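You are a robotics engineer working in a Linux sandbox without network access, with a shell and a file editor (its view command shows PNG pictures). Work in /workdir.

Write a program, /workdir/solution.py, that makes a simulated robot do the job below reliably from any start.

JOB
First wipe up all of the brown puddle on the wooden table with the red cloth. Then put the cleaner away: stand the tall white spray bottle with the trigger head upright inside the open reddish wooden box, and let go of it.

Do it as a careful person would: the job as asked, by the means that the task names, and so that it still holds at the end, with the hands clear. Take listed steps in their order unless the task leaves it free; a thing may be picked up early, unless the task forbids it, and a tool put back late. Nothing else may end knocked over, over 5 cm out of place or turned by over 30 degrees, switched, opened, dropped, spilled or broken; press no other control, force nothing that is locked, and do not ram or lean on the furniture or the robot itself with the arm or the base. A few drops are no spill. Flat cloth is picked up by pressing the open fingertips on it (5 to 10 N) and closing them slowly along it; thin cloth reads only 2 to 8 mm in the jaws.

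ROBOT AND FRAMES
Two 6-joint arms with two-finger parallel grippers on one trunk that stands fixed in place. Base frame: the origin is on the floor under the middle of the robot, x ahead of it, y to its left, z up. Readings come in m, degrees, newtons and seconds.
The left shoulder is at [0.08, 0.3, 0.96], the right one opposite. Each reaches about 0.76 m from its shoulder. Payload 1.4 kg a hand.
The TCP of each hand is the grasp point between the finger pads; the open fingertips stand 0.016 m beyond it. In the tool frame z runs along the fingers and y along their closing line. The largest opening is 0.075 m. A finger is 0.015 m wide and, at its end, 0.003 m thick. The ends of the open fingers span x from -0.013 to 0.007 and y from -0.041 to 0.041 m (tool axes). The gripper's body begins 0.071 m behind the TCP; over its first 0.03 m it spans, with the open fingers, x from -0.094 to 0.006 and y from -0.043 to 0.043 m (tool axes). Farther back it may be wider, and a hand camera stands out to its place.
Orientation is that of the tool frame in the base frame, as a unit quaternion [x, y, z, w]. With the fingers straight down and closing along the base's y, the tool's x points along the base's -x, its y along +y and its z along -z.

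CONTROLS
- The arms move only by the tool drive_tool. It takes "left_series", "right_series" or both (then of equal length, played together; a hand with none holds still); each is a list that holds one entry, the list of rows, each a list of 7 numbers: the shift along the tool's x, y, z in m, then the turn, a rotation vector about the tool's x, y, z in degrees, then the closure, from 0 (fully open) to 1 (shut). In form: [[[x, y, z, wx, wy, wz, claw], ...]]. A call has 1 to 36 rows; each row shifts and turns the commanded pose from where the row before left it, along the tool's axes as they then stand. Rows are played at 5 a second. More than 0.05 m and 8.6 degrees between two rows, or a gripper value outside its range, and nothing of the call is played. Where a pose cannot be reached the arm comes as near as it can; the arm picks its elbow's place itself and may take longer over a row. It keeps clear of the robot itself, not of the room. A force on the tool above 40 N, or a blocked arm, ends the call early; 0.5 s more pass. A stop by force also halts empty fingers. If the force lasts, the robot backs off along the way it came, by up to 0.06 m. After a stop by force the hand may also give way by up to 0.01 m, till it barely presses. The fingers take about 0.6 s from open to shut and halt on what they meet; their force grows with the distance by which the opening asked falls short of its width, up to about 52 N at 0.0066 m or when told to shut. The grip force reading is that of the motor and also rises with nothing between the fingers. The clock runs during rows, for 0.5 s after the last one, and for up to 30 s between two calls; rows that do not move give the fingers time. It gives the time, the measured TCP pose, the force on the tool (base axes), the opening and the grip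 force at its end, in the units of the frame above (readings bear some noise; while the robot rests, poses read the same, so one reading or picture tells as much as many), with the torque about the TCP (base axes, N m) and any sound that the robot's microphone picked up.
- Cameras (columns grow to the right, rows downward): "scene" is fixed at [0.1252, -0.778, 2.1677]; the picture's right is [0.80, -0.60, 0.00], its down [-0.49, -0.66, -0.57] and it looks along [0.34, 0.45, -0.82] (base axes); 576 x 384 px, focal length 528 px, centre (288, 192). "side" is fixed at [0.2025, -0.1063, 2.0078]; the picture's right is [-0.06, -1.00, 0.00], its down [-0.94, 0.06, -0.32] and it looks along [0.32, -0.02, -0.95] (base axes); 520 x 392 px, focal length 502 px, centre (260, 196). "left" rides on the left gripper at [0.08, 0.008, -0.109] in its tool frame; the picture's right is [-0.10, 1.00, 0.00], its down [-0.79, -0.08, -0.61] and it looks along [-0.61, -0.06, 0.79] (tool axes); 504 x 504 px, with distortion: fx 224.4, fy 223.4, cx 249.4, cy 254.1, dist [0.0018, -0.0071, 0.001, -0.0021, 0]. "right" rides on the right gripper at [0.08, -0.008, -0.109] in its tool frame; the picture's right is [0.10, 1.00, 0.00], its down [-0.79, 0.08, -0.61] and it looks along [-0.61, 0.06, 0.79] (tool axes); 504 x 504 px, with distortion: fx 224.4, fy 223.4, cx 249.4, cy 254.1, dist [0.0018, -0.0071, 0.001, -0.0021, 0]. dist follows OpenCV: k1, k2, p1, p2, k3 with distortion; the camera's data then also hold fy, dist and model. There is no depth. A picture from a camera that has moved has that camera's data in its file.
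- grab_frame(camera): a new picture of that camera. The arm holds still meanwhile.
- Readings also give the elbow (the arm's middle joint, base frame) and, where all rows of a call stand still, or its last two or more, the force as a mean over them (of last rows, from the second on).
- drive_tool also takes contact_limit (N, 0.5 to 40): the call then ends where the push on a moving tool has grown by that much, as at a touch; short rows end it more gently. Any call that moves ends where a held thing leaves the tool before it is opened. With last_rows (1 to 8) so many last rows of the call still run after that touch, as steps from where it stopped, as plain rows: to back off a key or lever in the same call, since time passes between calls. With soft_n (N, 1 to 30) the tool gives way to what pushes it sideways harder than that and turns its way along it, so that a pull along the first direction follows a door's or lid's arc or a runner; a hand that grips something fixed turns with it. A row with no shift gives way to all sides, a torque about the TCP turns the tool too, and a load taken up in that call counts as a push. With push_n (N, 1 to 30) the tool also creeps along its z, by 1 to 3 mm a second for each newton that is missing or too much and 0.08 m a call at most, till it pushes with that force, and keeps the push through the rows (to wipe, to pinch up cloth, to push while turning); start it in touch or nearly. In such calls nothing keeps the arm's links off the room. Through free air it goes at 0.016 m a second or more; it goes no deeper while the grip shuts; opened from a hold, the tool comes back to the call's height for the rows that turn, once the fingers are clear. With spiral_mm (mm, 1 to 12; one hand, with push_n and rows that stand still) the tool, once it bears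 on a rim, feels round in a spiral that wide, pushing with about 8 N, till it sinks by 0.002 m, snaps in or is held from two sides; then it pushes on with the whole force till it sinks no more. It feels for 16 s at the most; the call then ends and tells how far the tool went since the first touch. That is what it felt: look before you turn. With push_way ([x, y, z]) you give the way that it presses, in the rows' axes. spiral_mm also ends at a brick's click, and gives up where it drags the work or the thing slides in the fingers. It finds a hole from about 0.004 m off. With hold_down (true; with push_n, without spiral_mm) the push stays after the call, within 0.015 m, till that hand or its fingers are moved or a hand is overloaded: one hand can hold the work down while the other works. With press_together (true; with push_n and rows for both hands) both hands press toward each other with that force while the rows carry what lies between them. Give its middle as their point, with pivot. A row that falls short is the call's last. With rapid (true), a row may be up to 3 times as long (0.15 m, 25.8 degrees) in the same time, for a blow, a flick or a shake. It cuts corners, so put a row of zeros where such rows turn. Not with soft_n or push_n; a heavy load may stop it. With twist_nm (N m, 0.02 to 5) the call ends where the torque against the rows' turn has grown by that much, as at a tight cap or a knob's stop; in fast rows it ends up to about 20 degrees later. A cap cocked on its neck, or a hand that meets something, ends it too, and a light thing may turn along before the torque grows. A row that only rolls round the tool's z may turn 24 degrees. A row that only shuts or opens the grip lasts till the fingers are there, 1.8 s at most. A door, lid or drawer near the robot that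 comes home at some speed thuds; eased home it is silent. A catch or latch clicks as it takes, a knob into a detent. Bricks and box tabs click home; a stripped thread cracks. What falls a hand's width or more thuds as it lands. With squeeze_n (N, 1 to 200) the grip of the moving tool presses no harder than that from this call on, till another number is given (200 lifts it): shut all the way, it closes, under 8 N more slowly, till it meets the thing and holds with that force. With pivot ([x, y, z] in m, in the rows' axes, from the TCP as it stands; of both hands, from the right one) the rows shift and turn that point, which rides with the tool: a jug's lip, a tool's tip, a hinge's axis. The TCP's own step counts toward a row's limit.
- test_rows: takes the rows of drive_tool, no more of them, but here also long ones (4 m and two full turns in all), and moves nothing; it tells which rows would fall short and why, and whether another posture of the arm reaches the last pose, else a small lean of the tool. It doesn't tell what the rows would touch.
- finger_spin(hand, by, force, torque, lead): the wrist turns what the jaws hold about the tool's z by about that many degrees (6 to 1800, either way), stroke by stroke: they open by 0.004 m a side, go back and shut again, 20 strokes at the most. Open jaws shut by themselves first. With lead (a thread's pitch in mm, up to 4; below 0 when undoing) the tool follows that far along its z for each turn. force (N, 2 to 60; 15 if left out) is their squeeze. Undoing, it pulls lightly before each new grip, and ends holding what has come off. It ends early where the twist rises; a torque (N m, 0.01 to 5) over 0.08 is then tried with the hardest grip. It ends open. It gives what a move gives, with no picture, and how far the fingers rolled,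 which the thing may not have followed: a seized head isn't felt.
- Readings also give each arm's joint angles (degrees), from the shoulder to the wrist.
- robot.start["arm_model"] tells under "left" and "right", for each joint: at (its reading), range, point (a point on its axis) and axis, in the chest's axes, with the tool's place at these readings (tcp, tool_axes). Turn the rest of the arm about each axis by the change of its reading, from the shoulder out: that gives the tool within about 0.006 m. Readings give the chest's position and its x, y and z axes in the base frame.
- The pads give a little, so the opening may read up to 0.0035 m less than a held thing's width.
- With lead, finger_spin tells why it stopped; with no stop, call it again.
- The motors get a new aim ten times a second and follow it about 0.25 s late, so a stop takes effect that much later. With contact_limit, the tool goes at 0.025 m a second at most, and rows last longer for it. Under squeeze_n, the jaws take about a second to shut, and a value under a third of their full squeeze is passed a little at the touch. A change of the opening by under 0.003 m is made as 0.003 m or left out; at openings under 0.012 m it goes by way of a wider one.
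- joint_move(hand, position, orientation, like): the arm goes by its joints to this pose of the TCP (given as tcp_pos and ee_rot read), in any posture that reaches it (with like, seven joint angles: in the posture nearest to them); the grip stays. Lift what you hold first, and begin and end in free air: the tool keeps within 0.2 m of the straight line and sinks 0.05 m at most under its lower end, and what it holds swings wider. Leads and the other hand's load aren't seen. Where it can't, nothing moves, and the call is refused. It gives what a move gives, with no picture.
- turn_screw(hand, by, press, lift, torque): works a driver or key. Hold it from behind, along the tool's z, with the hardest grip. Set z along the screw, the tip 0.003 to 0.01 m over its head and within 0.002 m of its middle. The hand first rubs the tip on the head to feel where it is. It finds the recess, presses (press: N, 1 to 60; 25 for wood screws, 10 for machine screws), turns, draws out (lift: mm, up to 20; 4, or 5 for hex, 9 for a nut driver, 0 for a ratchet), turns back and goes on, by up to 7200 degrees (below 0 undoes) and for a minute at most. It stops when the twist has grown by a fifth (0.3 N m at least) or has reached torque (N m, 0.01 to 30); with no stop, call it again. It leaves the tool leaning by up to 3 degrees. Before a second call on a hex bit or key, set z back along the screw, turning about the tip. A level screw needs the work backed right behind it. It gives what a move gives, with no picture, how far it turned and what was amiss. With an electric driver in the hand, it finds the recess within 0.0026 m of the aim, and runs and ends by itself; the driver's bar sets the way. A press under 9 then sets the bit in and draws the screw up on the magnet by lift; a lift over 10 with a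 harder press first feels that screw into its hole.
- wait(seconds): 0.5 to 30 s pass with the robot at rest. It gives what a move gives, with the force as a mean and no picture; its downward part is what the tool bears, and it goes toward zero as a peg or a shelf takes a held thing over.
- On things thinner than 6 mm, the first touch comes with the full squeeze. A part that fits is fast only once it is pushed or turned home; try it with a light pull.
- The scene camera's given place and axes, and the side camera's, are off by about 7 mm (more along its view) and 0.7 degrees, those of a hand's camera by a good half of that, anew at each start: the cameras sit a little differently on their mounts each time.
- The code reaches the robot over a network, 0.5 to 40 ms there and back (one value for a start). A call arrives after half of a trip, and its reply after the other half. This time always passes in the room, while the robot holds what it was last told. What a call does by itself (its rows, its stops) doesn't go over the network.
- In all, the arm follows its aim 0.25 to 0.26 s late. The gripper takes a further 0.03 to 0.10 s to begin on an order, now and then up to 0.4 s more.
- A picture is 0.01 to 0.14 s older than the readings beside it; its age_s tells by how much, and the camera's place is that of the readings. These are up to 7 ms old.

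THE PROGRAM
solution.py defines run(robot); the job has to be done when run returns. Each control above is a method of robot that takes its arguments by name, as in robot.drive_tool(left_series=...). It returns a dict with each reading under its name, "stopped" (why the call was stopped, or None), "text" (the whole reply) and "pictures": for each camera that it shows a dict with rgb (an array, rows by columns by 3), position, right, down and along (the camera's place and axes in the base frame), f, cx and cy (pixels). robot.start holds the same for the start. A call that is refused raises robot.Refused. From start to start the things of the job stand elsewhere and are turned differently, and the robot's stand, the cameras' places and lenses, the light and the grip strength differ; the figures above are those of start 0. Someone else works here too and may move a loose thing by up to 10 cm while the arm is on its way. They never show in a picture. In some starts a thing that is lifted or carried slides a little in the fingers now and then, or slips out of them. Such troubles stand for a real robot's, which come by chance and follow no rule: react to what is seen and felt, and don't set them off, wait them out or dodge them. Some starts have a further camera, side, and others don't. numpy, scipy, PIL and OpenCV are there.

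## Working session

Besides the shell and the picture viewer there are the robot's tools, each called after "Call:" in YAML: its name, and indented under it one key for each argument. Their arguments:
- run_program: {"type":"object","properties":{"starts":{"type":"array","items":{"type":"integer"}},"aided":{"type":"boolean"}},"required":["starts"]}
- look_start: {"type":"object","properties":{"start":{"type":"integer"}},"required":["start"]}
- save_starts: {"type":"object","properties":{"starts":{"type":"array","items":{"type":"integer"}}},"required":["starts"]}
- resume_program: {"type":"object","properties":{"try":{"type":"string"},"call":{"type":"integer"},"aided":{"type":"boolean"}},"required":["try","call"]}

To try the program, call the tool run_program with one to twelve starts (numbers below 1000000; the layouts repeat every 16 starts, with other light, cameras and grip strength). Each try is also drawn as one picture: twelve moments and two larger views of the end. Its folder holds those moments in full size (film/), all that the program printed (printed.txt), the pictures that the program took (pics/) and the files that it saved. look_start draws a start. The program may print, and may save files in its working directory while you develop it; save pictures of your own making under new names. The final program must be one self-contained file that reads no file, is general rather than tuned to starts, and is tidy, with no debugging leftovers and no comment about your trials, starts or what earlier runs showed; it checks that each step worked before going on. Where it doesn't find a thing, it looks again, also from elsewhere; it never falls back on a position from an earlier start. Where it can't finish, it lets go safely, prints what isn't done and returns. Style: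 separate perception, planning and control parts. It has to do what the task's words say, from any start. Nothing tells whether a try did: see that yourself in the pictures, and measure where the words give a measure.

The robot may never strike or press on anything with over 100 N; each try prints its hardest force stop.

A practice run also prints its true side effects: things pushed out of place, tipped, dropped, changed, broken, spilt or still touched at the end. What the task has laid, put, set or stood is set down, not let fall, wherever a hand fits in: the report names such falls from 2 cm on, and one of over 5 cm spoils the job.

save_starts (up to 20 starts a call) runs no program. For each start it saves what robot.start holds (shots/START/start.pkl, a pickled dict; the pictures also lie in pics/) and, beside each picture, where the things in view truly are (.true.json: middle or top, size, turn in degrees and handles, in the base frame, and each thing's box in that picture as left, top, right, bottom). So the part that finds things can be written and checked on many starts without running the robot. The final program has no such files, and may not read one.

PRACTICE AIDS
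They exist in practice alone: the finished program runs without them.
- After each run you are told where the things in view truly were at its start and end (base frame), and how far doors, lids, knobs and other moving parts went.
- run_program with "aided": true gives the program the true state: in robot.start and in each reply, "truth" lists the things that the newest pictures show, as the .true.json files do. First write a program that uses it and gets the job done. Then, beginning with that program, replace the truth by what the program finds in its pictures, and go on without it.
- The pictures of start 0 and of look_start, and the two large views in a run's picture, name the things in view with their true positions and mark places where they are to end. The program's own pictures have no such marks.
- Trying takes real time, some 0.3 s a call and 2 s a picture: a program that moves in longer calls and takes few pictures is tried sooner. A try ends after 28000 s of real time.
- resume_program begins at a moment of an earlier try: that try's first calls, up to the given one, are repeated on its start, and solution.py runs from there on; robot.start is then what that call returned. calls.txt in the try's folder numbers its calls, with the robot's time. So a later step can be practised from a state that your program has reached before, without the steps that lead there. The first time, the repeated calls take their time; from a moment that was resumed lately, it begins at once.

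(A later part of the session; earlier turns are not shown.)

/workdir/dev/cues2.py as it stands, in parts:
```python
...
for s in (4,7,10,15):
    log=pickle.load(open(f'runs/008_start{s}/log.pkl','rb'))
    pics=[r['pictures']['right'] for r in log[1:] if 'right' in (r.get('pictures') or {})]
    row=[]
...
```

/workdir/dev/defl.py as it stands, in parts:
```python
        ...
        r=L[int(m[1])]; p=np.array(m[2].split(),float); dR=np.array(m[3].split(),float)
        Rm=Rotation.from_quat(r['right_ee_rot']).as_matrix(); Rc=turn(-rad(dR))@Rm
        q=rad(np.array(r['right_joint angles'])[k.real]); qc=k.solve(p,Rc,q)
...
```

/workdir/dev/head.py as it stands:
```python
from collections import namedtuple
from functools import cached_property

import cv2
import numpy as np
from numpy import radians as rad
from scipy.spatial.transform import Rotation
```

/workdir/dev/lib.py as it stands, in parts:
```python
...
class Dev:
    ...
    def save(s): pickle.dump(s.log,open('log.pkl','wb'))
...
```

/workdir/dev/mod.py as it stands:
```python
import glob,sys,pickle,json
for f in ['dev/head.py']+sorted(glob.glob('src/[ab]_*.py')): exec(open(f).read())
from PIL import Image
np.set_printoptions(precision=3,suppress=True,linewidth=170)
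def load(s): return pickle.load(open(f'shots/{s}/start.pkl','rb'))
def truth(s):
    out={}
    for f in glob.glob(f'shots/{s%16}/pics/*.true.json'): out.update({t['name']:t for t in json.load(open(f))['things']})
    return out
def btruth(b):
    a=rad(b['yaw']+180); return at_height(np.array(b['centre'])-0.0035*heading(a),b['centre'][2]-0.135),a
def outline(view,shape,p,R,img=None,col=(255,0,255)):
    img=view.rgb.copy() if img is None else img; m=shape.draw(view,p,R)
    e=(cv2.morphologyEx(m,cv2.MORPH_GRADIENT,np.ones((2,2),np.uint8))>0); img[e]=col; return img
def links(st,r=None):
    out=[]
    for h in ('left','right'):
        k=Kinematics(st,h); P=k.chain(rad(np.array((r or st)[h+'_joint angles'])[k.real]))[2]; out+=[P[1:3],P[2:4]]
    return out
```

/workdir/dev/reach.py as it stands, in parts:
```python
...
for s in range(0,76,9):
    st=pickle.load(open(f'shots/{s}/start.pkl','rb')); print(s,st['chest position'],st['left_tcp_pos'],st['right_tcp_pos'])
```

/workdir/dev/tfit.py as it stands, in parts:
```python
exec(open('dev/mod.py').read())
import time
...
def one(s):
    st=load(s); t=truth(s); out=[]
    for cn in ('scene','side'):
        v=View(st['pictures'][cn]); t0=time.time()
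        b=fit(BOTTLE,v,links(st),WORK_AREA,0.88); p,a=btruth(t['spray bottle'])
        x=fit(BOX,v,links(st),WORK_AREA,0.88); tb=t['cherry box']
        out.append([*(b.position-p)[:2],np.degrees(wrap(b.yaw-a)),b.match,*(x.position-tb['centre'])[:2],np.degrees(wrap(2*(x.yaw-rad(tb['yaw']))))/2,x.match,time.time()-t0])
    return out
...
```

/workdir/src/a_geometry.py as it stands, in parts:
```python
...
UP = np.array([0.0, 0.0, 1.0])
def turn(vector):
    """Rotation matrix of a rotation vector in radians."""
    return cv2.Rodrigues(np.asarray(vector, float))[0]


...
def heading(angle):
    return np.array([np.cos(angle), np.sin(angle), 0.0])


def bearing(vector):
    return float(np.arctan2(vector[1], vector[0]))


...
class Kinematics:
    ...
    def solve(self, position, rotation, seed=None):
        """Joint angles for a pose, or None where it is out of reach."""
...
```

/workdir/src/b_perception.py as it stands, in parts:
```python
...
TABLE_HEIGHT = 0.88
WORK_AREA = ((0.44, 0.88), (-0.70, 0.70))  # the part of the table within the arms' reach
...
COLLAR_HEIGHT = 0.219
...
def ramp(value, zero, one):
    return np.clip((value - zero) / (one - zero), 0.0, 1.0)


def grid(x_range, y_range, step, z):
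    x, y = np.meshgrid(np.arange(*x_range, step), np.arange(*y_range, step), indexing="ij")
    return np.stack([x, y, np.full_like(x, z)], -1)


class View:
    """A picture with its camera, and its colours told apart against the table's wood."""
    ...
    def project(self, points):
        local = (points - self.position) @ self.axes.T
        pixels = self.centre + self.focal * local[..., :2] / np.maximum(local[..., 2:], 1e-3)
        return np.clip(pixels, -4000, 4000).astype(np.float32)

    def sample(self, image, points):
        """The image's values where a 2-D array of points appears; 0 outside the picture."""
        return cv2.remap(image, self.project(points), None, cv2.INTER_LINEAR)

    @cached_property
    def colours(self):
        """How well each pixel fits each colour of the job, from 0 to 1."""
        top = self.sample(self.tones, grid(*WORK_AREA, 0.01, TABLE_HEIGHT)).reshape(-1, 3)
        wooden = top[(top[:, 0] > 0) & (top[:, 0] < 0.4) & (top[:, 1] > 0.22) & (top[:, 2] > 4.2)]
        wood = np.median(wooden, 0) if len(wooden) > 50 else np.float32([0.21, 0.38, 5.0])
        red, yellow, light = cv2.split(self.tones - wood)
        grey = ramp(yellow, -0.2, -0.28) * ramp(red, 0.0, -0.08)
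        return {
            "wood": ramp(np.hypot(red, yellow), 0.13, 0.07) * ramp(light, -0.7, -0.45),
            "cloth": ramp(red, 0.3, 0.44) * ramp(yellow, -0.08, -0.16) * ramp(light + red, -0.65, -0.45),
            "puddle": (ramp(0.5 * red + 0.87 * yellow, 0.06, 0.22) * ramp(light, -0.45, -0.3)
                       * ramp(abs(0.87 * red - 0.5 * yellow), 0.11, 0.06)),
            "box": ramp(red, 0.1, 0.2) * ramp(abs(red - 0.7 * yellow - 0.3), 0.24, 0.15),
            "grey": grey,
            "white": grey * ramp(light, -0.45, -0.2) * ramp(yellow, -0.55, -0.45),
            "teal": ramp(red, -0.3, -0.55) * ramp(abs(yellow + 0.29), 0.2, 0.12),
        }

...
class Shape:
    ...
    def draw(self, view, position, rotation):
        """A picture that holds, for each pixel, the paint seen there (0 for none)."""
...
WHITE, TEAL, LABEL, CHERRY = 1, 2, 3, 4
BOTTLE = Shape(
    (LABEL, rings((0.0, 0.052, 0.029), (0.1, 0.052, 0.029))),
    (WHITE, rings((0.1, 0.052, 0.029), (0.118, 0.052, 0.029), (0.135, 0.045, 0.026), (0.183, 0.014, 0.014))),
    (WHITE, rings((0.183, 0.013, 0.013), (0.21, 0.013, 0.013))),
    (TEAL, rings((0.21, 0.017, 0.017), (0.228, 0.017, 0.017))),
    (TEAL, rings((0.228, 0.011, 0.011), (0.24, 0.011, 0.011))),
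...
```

View /workdir/v/a.png

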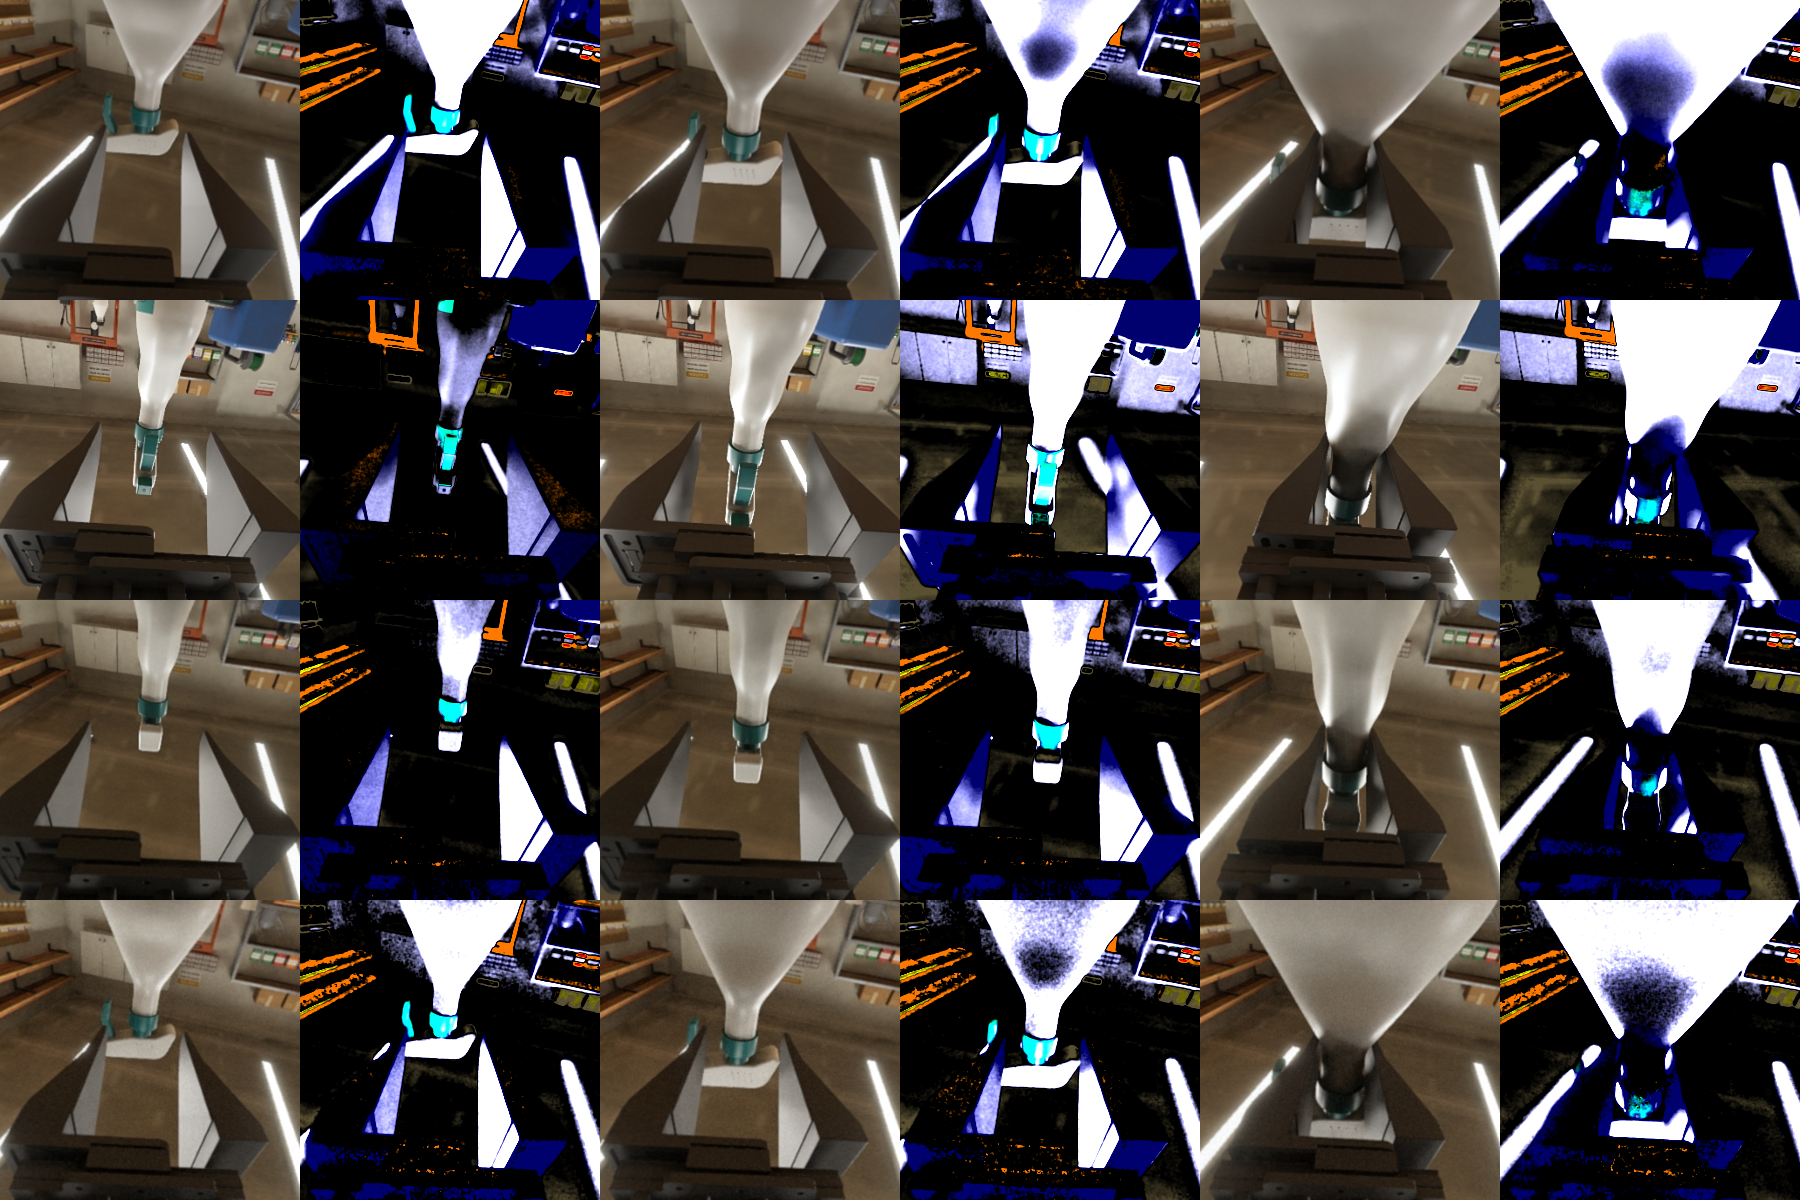

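```bash
cd /workdir; python3 - <<'EOF'
s=open('src/b_perception.py').read()
s=s.replace('''        top = self.sample(self.tones, grid(*WORK_AREA, 0.01, TABLE_HEIGHT)).reshape(-1, 3)
''','''        cells = grid(*WORK_AREA, 0.01, TABLE_HEIGHT)
        top = self.sample(self.tones, cells)[self.steepness(cells) > 0.35]
''')
s=s.replace('''    @cached_property
    def colours''','''    def steepness(self, points):
        """Sine of the angle at which the camera looks down on points."""
        sight = self.position - points
        return sight[..., 2] / np.linalg.norm(sight, axis=-1)

    def onto(self, pixels, origin, normal):
        """Where the rays through pixels meet a plane."""
        rays = np.c_[(pixels - self.centre) / self.focal, np.ones(len(pixels))] @ self.axes
        return self.position + rays * ((origin - self.position) @ normal / (rays @ normal))[:, None]

    @cached_property
    def colours''')
s+='''

def find_collar(view, guess, yaw):
    """The middle of the bottle's collar in a close picture, and how well it matches.

    The painted shape is first slid over the picture; its outline is then drawn onto the edges.
    """
    rotation = turn(yaw * UP)
    image = BOTTLE.draw(view, guess - COLLAR_HEIGHT * UP, rotation)
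    pixel = view.project(guess)
    half = int(0.07 * view.focal[0] / np.linalg.norm(guess - view.position))
    stencil = cv2.getRectSubPix(image, (2 * half + 1,) * 2, tuple(pixel.round().tolist()))
    teal = cv2.filter2D(view.colours["teal"], -1, np.float32(stencil == TEAL))
    white = cv2.filter2D(view.colours["white"], -1, np.float32(stencil == WHITE))
    rows, columns = np.indices(image.shape)
    near = np.hypot(columns - pixel[0], rows - pixel[1]) < 2.5 * half
    row, column = np.unravel_index((near * teal * white).argmax(), image.shape)
    match = teal[row, column] / max(1, np.sum(stencil == TEAL))
    collar = view.onto(np.array([[column, row]]), guess, heading(bearing(guess - view.position)))[0]
    return snap_to_edges(view, collar, guess[2], rotation), float(match)


def snap_to_edges(view, collar, height, rotation):
    """Refine the collar's place so that the bottle's outline lies on the picture's edges."""
    picture = cv2.GaussianBlur(np.sqrt(view.rgb.astype(np.float32)), (0, 0), 0.8)
    facing = heading(bearing(collar - view.position))
    expected = np.r_[collar[:2], height, 0.0, 0.0]
    leeway = np.array([0.05, 0.05, 0.012, rad(4), rad(4)])
    state = np.r_[collar, 0.0, 0.0]  # the collar's place and the bottle's lean

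    def placed(state, points):
        return state[:3] + points @ turn([*state[3:], 0]).T

    for reach in (14, 12, 10, 8, 6, 5, 4, 3):
        lean = turn([*state[3:], 0])
        image = BOTTLE.draw(view, placed(state, -COLLAR_HEIGHT * UP), lean @ rotation)
        pixels, normals = map(np.vstack, zip(outline(image > 0), outline(image == TEAL)))
        points = (view.onto(pixels, state[:3], facing) - state[:3]) @ lean
        keep = (points[:, 2] > -0.11) & (points[:, 2] < 0.015) & (pixels.min(1) > reach)
        pixels, normals, points = pixels[keep], normals[keep], points[keep]
        if len(pixels) < 20:
            break
        offsets = np.arange(-reach, reach + 0.1, 0.5)
        across = np.float32(pixels[:, None] + offsets[:, None] * normals[:, None])
        slope = np.abs(np.gradient(cv2.remap(picture, across, None, cv2.INTER_LINEAR), axis=1)).sum(2)
        slope *= np.exp(-0.5 * (offsets / reach) ** 2)
        misses = offsets[slope.argmax(1)]
        weights = ramp(slope.max(1), 0.1, 0.6) / (1 + (misses / (0.4 * reach)) ** 2) / 8
        shifts = [view.project(placed(state + nudge, points)) - view.project(placed(state, points))
                  for nudge in 1e-3 * np.eye(5)]
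        jacobian = (np.array(shifts) * normals).sum(2).T / 1e-3
        stiffness = jacobian.T * weights @ jacobian + np.diag(leeway ** -2)
        state += np.linalg.solve(stiffness, jacobian.T * weights @ misses + (expected - state) / leeway ** 2)
    return state[:3]


def outline(mask):
    """Pixels along a mask's border, with the unit normals there."""
    pixels, normals = [np.empty((0, 2))], [np.empty((0, 2))]
    for contour in cv2.findContours(np.uint8(mask), cv2.RETR_EXTERNAL, cv2.CHAIN_APPROX_NONE)[0]:
        line = contour[:, 0].astype(float)
        along = np.roll(line, -3, 0) - np.roll(line, 3, 0)
        pixels.append(line[::2])
        normals.append((along[:, ::-1] * [1, -1] / (np.linalg.norm(along, axis=1)[:, None] + 1e-6))[::2])
    return np.vstack(pixels), np.vstack(normals)
'''
open('src/b_perception.py','w').write(s)
s=open('dev/mod.py').read().replace('def outline(','def overlay('); open('dev/mod.py','w').write(s)
EOF
cat > dev/tneck.py <<'EOF'
exec(open('dev/mod.py').read())
src=open('src/b_perception.py').read().replace('    return state[:3]\n','    global STATE; STATE=state\n    return state[:3]\n'); exec(src)
rows=[]; rng=np.random.default_rng(0)
for s in (4,7,10,15):
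    log=pickle.load(open(f'runs/008_start{s}/log.pkl','rb')); row=[]; last=log[0]; n=0
    p,a=btruth(truth(s)['spray bottle']); c0=p+COLLAR_HEIGHT*UP
    for r in log[1:]:
        if 'right_tcp_pos' in r: last=r
        if 'right' in (r.get('pictures') or {}) and n<4:
            n+=1; v=View(r['pictures']['right']); R=Rotation.from_quat(last['right_ee_rot']).as_matrix(); tcp=np.array(last['right_tcp_pos'])
            res=[]
            for k in range(8):
                g=c0+(k>0)*np.r_[rng.normal(0,0.015,2),0]; yaw=a+(k>0)*rng.normal(0,rad(6))
                c,m=find_collar(v,g,yaw); res.append(R.T@(c-c0))
                if k==0:
                    L=turn([*STATE[3:],0]); row.append(cv2.resize(overlay(v,BOTTLE,c-L@UP*COLLAR_HEIGHT,L@turn(a*UP))[40:340,100:400],None,fx=1.5,fy=1.5)); m0=m; lean=np.degrees(STATE[3:])
            res=np.array(res)*1000
            print(s,n,'standoff %.3f'%((c0-tcp)@R[:,2]),'err tool mm',res[0].round(1),'spread',np.abs(res-res[0]).max(0).round(1),'match %.2f'%m0,'lean',lean.round(1))
    rows.append(np.hstack(row))
Image.fromarray(np.vstack(rows)).save('v/a.png')
EOF
python3 dev/tneck.py
```

```text
4 1 standoff 0.124 err tool mm [-4.2 -2.9 -9.6] spread [0.8 0.2 1. ] match 0.61 lean [-1.  -9.8]
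4 2 standoff 0.065 err tool mm [-5.5 -6.1 -5.7] spread [ 5.7  0.4 10.5] match 0.41 lean [-0.9 -8.1]
4 3 standoff 0.036 err tool mm [-6.  -7.5 -6.7] spread [11.6  0.4 10.8] match 0.29 lean [-1.  -8.5]
4 4 standoff 0.006 err tool mm [ -1.3  -8.3 -11.4] spread [18.2  1.5 18.6] match 0.16 lean [-0.7 -6.6]
7 1 standoff 0.125 err tool mm [-29.2   2.5  -1.1] spread [19.8  0.3 25.6] match 0.66 lean [ 4.6 -4.6]
7 2 standoff 0.066 err tool mm [-22.7   1.6  -5.8] spread [9.4 0.4 7.1] match 0.53 lean [ 2.9 -2.4]
7 3 standoff 0.035 err tool mm [130.7 -21.3  84.4] spread [ 25.6  36.6 208.2] match 0.46 lean [-5.1  0.2]
7 4 standoff 0.006 err tool mm [127.3 -20.1 101.2] spread [ 14.   19.  170.2] match 0.56 lean [-6.  -0.8]
10 1 standoff 0.122 err tool mm [ 5.4  3.8 -1.3] spread [ 7.4  1.2 11.6] match 0.66 lean [1.  2.8]
10 2 standoff 0.064 err tool mm [-1.4  0.1  9.4] spread [6.8 0.8 7.5] match 0.58 lean [-1.5 -3. ]
10 3 standoff 0.035 err tool mm [-1.7 -1.2  8.8] spread [10.1  1.5  8.3] match 0.46 lean [-2.5 -4.4]
10 4 standoff 0.006 err tool mm [ 0.7 -3.7  7.3] spread [10.8  0.9  5.3] match 0.33 lean [0.3 2.6]
15 1 standoff 0.124 err tool mm [-9.8 -4.9 -7.2] spread [1.5 0.2 2.1] match 0.55 lean [ -0.3 -10. ]
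15 2 standoff 0.065 err tool mm [-11.5  -6.8  -1.6] spread [3.2 0.3 2.4] match 0.39 lean [-0.7 -8.7]
15 3 standoff 0.034 err tool mm [-8.3 -7.6 -6.2] spread [125.3   3.8  15.7] match 0.26 lean [-0.5 -8.5]
15 4 standoff 0.004 err tool mm [-7.  -7.3 -6.2] spread [20.2  3.6 19.6] match 0.14 lean [-0.8 -3.2]
```

View /workdir/v/a.png

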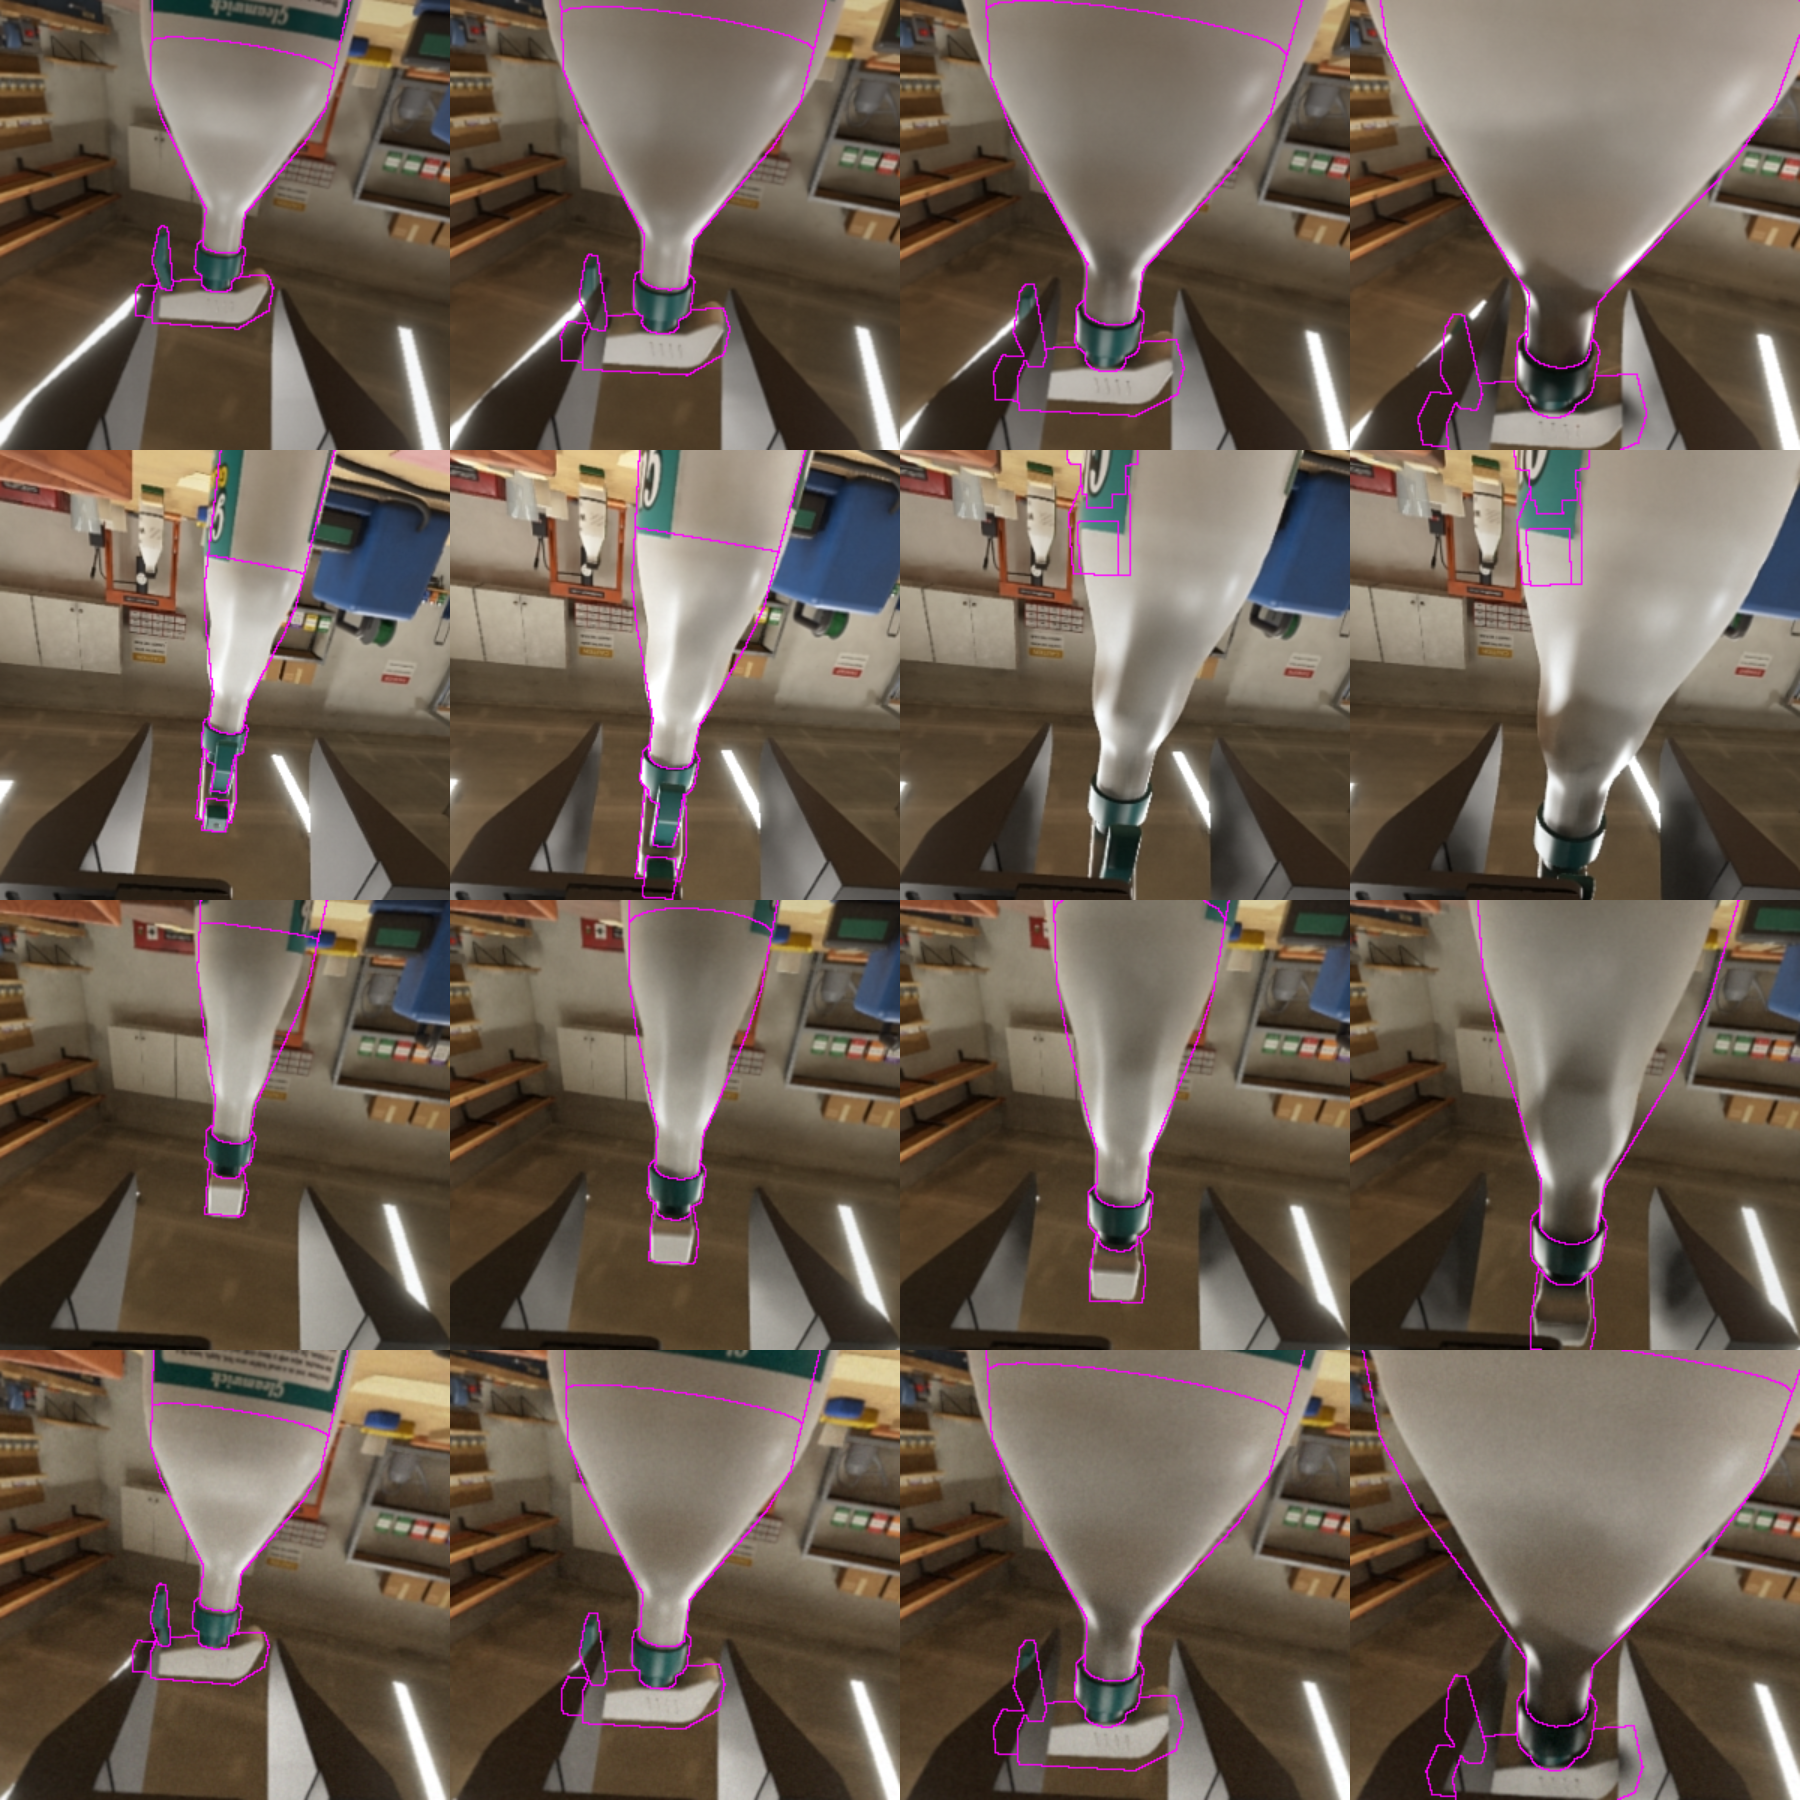

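```bash
cd /workdir; cat > src/a_geometry.py <<'EOF'
# ----------------------------------------------------------------------------
# Geometry and kinematics
# ----------------------------------------------------------------------------

UP = np.array([0.0, 0.0, 1.0])

# The TCP's place; the fingers lean by tilt from straight down toward the azimuth and roll about
# themselves (radians); lift is the upward force that the hand exerts there, in newtons.
Pose = namedtuple("Pose", "position azimuth tilt roll lift", defaults=(0.0, 0.0))


def turn(vector):
    """Rotation matrix of a rotation vector in radians."""
    return cv2.Rodrigues(np.asarray(vector, float))[0]


def turn_vector(matrix):
    return Rotation.from_matrix(matrix).as_rotvec()


def heading(angle):
    return np.array([np.cos(angle), np.sin(angle), 0.0])


def bearing(vector):
    return float(np.arctan2(vector[1], vector[0]))


def wrap(angle):
    return (angle + np.pi) % (2 * np.pi) - np.pi


def at_height(point, z):
    return np.array([point[0], point[1], z], float)


def level_distance(a, b):
    return np.linalg.norm((a - b)[..., :2], axis=-1)


def shifted(pose, shift):
    return pose._replace(position=pose.position + shift)


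def tool_axes(pose):
    down = np.diag([-1.0, 1.0, -1.0])
    return turn(pose.azimuth * UP) @ turn([0, -pose.tilt, 0]) @ down @ turn(pose.roll * UP)


class Kinematics:
    """One arm's chain, built from the model that the robot reports."""

    STIFFNESS = np.array([80.0, 80.0, 80.0, 10.0, 10.0, 10.0])  # of the joints, in N m / rad
    LEAST_ELBOW_BEND = rad(29)

    def __init__(self, start, side):
        model = start["arm_model"][side]
        origin = np.array(start["chest position"])
        frame = np.array(start["chest axes"]).T
        self.real = [i for i, axis in enumerate(model["axis"]) if any(axis)]
        axes = np.array(model["axis"])[self.real] @ frame.T
        self.axes = axes / np.linalg.norm(axes, axis=1, keepdims=True)
        self.points = np.array(model["point"])[self.real] @ frame.T + origin
        self.shoulder = self.points[0]
        self.home = rad(np.array(model["at"])[self.real])
        limits = rad(np.array(model["range"])[self.real])
        self.low, self.high = limits[:, 0] + rad(2), limits[:, 1] - rad(2)
        self.low[2] = self.LEAST_ELBOW_BEND
        self.tcp = frame @ model["tcp"] + origin
        self.tool = Rotation.from_matrix(frame @ np.array(model["tool_axes"]).T).as_matrix()

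    def chain(self, joints):
        """TCP position, tool axes, and each joint's point and axis."""
        rotation, shift = np.eye(3), np.zeros(3)
        points, axes = [], []
        for point, axis, angle in zip(self.points, self.axes, joints - self.home):
            points.append(rotation @ point + shift)
            axes.append(rotation @ axis)
            step = turn(axis * angle)
            shift = shift + rotation @ (point - step @ point)
            rotation = rotation @ step
        return rotation @ self.tcp + shift, rotation @ self.tool, np.array(points), np.array(axes)

    def solve(self, pose):
        """Joint angles for a pose, or None where it is out of reach."""
        joints = self.home.copy()
        for _ in range(40):
            tcp, tool, points, axes = self.chain(joints)
            error = np.r_[pose.position - tcp, 0.25 * turn_vector(tool_axes(pose) @ tool.T)]
            if np.linalg.norm(error) < 2e-4:
                return joints
            jacobian = np.vstack([np.cross(axes, tcp - points).T, 0.25 * axes.T])
            step = np.linalg.solve(jacobian.T @ jacobian + 1e-5 * np.eye(6), jacobian.T @ error)
            moved = np.clip(joints + step * min(1.0, 0.5 / np.abs(step).max()), self.low, self.high)
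            if np.abs(moved - joints).max() < 1e-4:
                break
            joints = moved
        return None

    def aim_for(self, pose):
        """The angles to which the soft joints must be sent so that the hand exerts its force."""
        joints = self.solve(pose)
        if joints is None:
            return None
        tcp, _, points, axes = self.chain(joints)
        return joints + np.cross(axes, tcp - points) @ UP * pose.lift / self.STIFFNESS

    def outward(self, point):
        """The azimuth from the shoulder to a point."""
        return bearing(point - self.shoulder)

    def reach(self, height, tilt, swivel=0.0, roll=0.0):
        """How far from the shoulder the TCP gets with the hand swivelled from straight outward."""
        near, far = 0.4, 0.8
        while far - near > 0.002:
            middle = (near + far) / 2
            pose = Pose(at_height(self.shoulder + middle * heading(0), height), swivel, tilt, roll)
            near, far = (near, middle) if self.solve(pose) is None else (middle, far)
        return near - 0.002

    def within(self, distance, point):
        """The point, drawn toward the shoulder till it is no farther from it than this."""
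        excess = max(0.0, level_distance(point, self.shoulder) - distance)
        return point - excess * heading(self.outward(point))
EOF
cat > src/d_control.py <<'EOF'
# ----------------------------------------------------------------------------
# Control
# ----------------------------------------------------------------------------

FULL_OPENING = 0.075
BRISK, STEADY, SLOW = 0.03, 0.015, 0.008  # m for each row


class Setback(Exception):
    """A step did not work out."""


class Arm:
    """Moves one hand through poses, and keeps track of the command that the rows build on."""

    def __init__(self, robot, side):
        self.robot, self.side = robot, side
        self.kinematics = Kinematics(robot.start, side)
        self.readings = robot.start
        self.opening = self.width
        self.take_over()

    @property
    def position(self):
        return np.array(self.readings[f"{self.side}_tcp_pos"])

    @property
    def joints(self):
        return rad(np.array(self.readings[f"{self.side}_joint angles"])[self.kinematics.real])

    @property
    def width(self):
        return self.readings[f"{self.side}_grip_width"]

    def links(self):
        """The upper arm and the forearm, each as its two ends."""
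        points = self.kinematics.chain(self.joints)[2]
        return [points[1:3], points[2:4]]

    def take_over(self):
        """Go on from the measured pose, as the robot does after a stop."""
        self.aim = self.joints
        tcp, tool = self.kinematics.chain(self.aim)[:2]
        azimuth = bearing(tool[:, 2] + 0.1 * heading(self.aim[0]))
        pose = Pose(tcp, azimuth, float(np.arccos(-tool[2, 2])))
        self.pose = pose._replace(roll=bearing(tool_axes(pose).T @ tool[:, 0]))

    def jump(self, pose):
        """Go by the joints to a pose in free air; this also sets the command anew."""
        aim = self.kinematics.aim_for(pose)
        if aim is None:
            raise Setback("a pose is out of reach")
        tcp, tool = self.kinematics.chain(aim)[:2]
        like = np.zeros(7)
        like[self.kinematics.real] = np.degrees(aim)
        self.call(self.robot.joint_move, hand=self.side, position=tcp.tolist(),
                  orientation=Rotation.from_matrix(tool).as_quat().tolist(), like=like.tolist())
        self.aim, self.pose = aim, pose

    def move(self, *poses, pace=BRISK):
        """Go in straight lines through poses."""
        self.play([(pose, self.opening) for pose in between([self.pose, *poses], pace)])

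    def grip(self, opening, rows=6):
        """Bring the fingers evenly to an opening and give them time to get there."""
        self.play([(self.pose, width) for width in closing(self.opening, opening, rows)])

    def play(self, steps):
        """Drive through steps, each a pose and an opening of the fingers."""
        aims = [self.kinematics.aim_for(pose) for pose, _ in steps]
        if aims[-1] is None:
            raise Setback("a pose is out of reach")
        rows, last = [], self.aim
        for aim, (_, opening) in zip(aims, steps):
            if aim is not None:
                rows += [row + [1 - opening / FULL_OPENING] for row in self.rows_between(last, aim)]
                last = aim
        self.opening = steps[-1][1]
        for first in range(0, len(rows), 36):
            self.call(self.robot.drive_tool, **{f"{self.side}_series": [rows[first:first + 36]]})
        self.aim, self.pose = last, steps[-1][0]

    def rows_between(self, start, end):
        """Shifts and turns along the tool's axes that lead from one aim to another."""
        for count in itertools.count(1):
            frames = [self.kinematics.chain(aim)[:2] for aim in np.linspace(start, end, count + 1)]
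            rows = np.array([np.r_[tool.T @ (next_tcp - tcp), np.degrees(turn_vector(tool.T @ next_tool))]
                             for (tcp, tool), (next_tcp, next_tool) in zip(frames, frames[1:])])
            if np.linalg.norm(rows[:, :3], axis=1).max() < 0.045 and np.linalg.norm(rows[:, 3:], axis=1).max() < 8:
                return rows.tolist()

    def call(self, control, **arguments):
        try:
            self.readings = control(**arguments)
        except self.robot.Refused as refusal:
            raise Setback(f"the robot refused a move ({refusal})") from refusal
        if self.readings["stopped"]:
            self.take_over()
            raise Setback(self.readings["stopped"])
EOF
cat > src/c_planning.py <<'EOF'
# ----------------------------------------------------------------------------
# Planning
# ----------------------------------------------------------------------------


def between(poses, pace):
    """Poses for one row each along straight lines through the given ones, without the first."""
    steps = []
    for start, end in zip(poses, poses[1:]):
        a, b = np.hstack(start), np.hstack(end)
        change = np.abs(b - a)
        count = max(np.linalg.norm(change[:3]) / pace, change[3:6].max() / rad(6), change[6] / 1.2, 1)
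        steps += [Pose(row[:3], *row[3:]) for row in np.linspace(a, b, int(np.ceil(count)) + 1)[1:]]
    return steps


def closing(start, end, rows):
    """Openings for one row each, with two more rows for the fingers to arrive."""
    return [*np.linspace(start, end, rows + 1)[1:].tolist(), end, end]
EOF
sed -i '1i import itertools' dev/head.py
cat > dev/rec.py <<'EOF'
# ---- development only: records every call
import pickle
class Rec:
    def __init__(s,robot):
        s.r=robot; s.start=robot.start; s.Refused=robot.Refused; s.log=[('start',{},robot.start)]
    def __getattr__(s,name):
        def f(**k):
            r=getattr(s.r,name)(**k); s.log.append((name,k,r))
            if name!='grab_frame':
                h=k.get('hand') or ('left' if 'left_series' in k else 'right'); R=Rotation.from_quat(r[h+'_ee_rot']).as_matrix()
                x=[l for l in r['text'].split('\n') if not l.startswith(('left_','right_','chest','time','left joints','right joints'))]
                dbg(f"#{len(s.log)-1} t={r['time']} {name[:5]} {h} n={len(k.get(h+'_series',[[]])[0])}",r[h+'_tcp_pos'],'az %.1f tilt %.1f'%(np.degrees(bearing(R[:,2])),np.degrees(np.arccos(-R[2,2]))),'F',r[h+'_wrist_force'],'w',r[h+'_grip_width'],*x)
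            else: dbg(f"#{len(s.log)-1} look",k['camera'])
            return r
        return f
    def truth(s,name):
        for _,_,r in s.log[::-1]:
            for t in r.get('truth') or []:
                if t['name']==name: return t
    def save(s):
        pickle.dump(s.log,open('log.pkl','wb'))
def dbg(*a):
    with open('dbg.txt','a') as f: print(*a,file=f)
np.set_printoptions(precision=3,suppress=True,linewidth=170)
EOF
cat > dev/e10.py <<'EOF'
def run(robot):
    robot=Rec(robot)
    try: run2(robot)
    finally: robot.save()
def run2(robot):
    L,R=Arm(robot,'left'),Arm(robot,'right')
    grab=lambda c:robot.grab_frame(camera=c)
    b=robot.truth('spray bottle'); a=rad(b['yaw']+180); foot=at_height(np.array(b['centre'])-0.0035*heading(a),0.88)
    cl=np.array(robot.truth('solvent cloth')['centre']); pud=cl+[0,0.195,0]
    rest=lambda A:Pose(at_height(A.kinematics.shoulder+0.25*heading(0),1.02),0,rad(20))
    L.jump(rest(L)); R.jump(rest(R)); grab('scene'); grab('left'); grab('right')
    k=L.kinematics; az=k.outward(pud)
    L.move(Pose(at_height(pud-0.12*heading(az),1.04),az,rad(42),rad(85))); grab('left')
    p=k.within(0.645,cl); az=k.outward(p)
    L.move(Pose(at_height(p-0.05*heading(az),0.98),az,rad(44))); grab('left'); grab('side'); grab('scene')
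    L.move(rest(L))
    k=R.kinematics; az0=k.outward(foot)
    az=min([a+i*np.pi/2 for i in range(4)],key=lambda x:abs(wrap(x-az0))); az=az0+np.clip(wrap(az-az0),-rad(38),rad(38))
    R.grip(0.05 if abs(np.sin(a-az))>0.5 else 0.075,2)
    g=Pose(foot+0.193*UP,az,rad(90))
    for d in (0.16,0.12,0.08,0.05):
        R.move(shifted(g,-d*heading(az)),pace=BRISK if d>0.15 else SLOW); grab('right')
    grab('side'); grab('scene')
EOF
cat dev/head.py src/a_geometry.py src/b_perception.py src/c_planning.py src/d_control.py dev/rec.py dev/e10.py > solution.py
```

```text
(no output)
```

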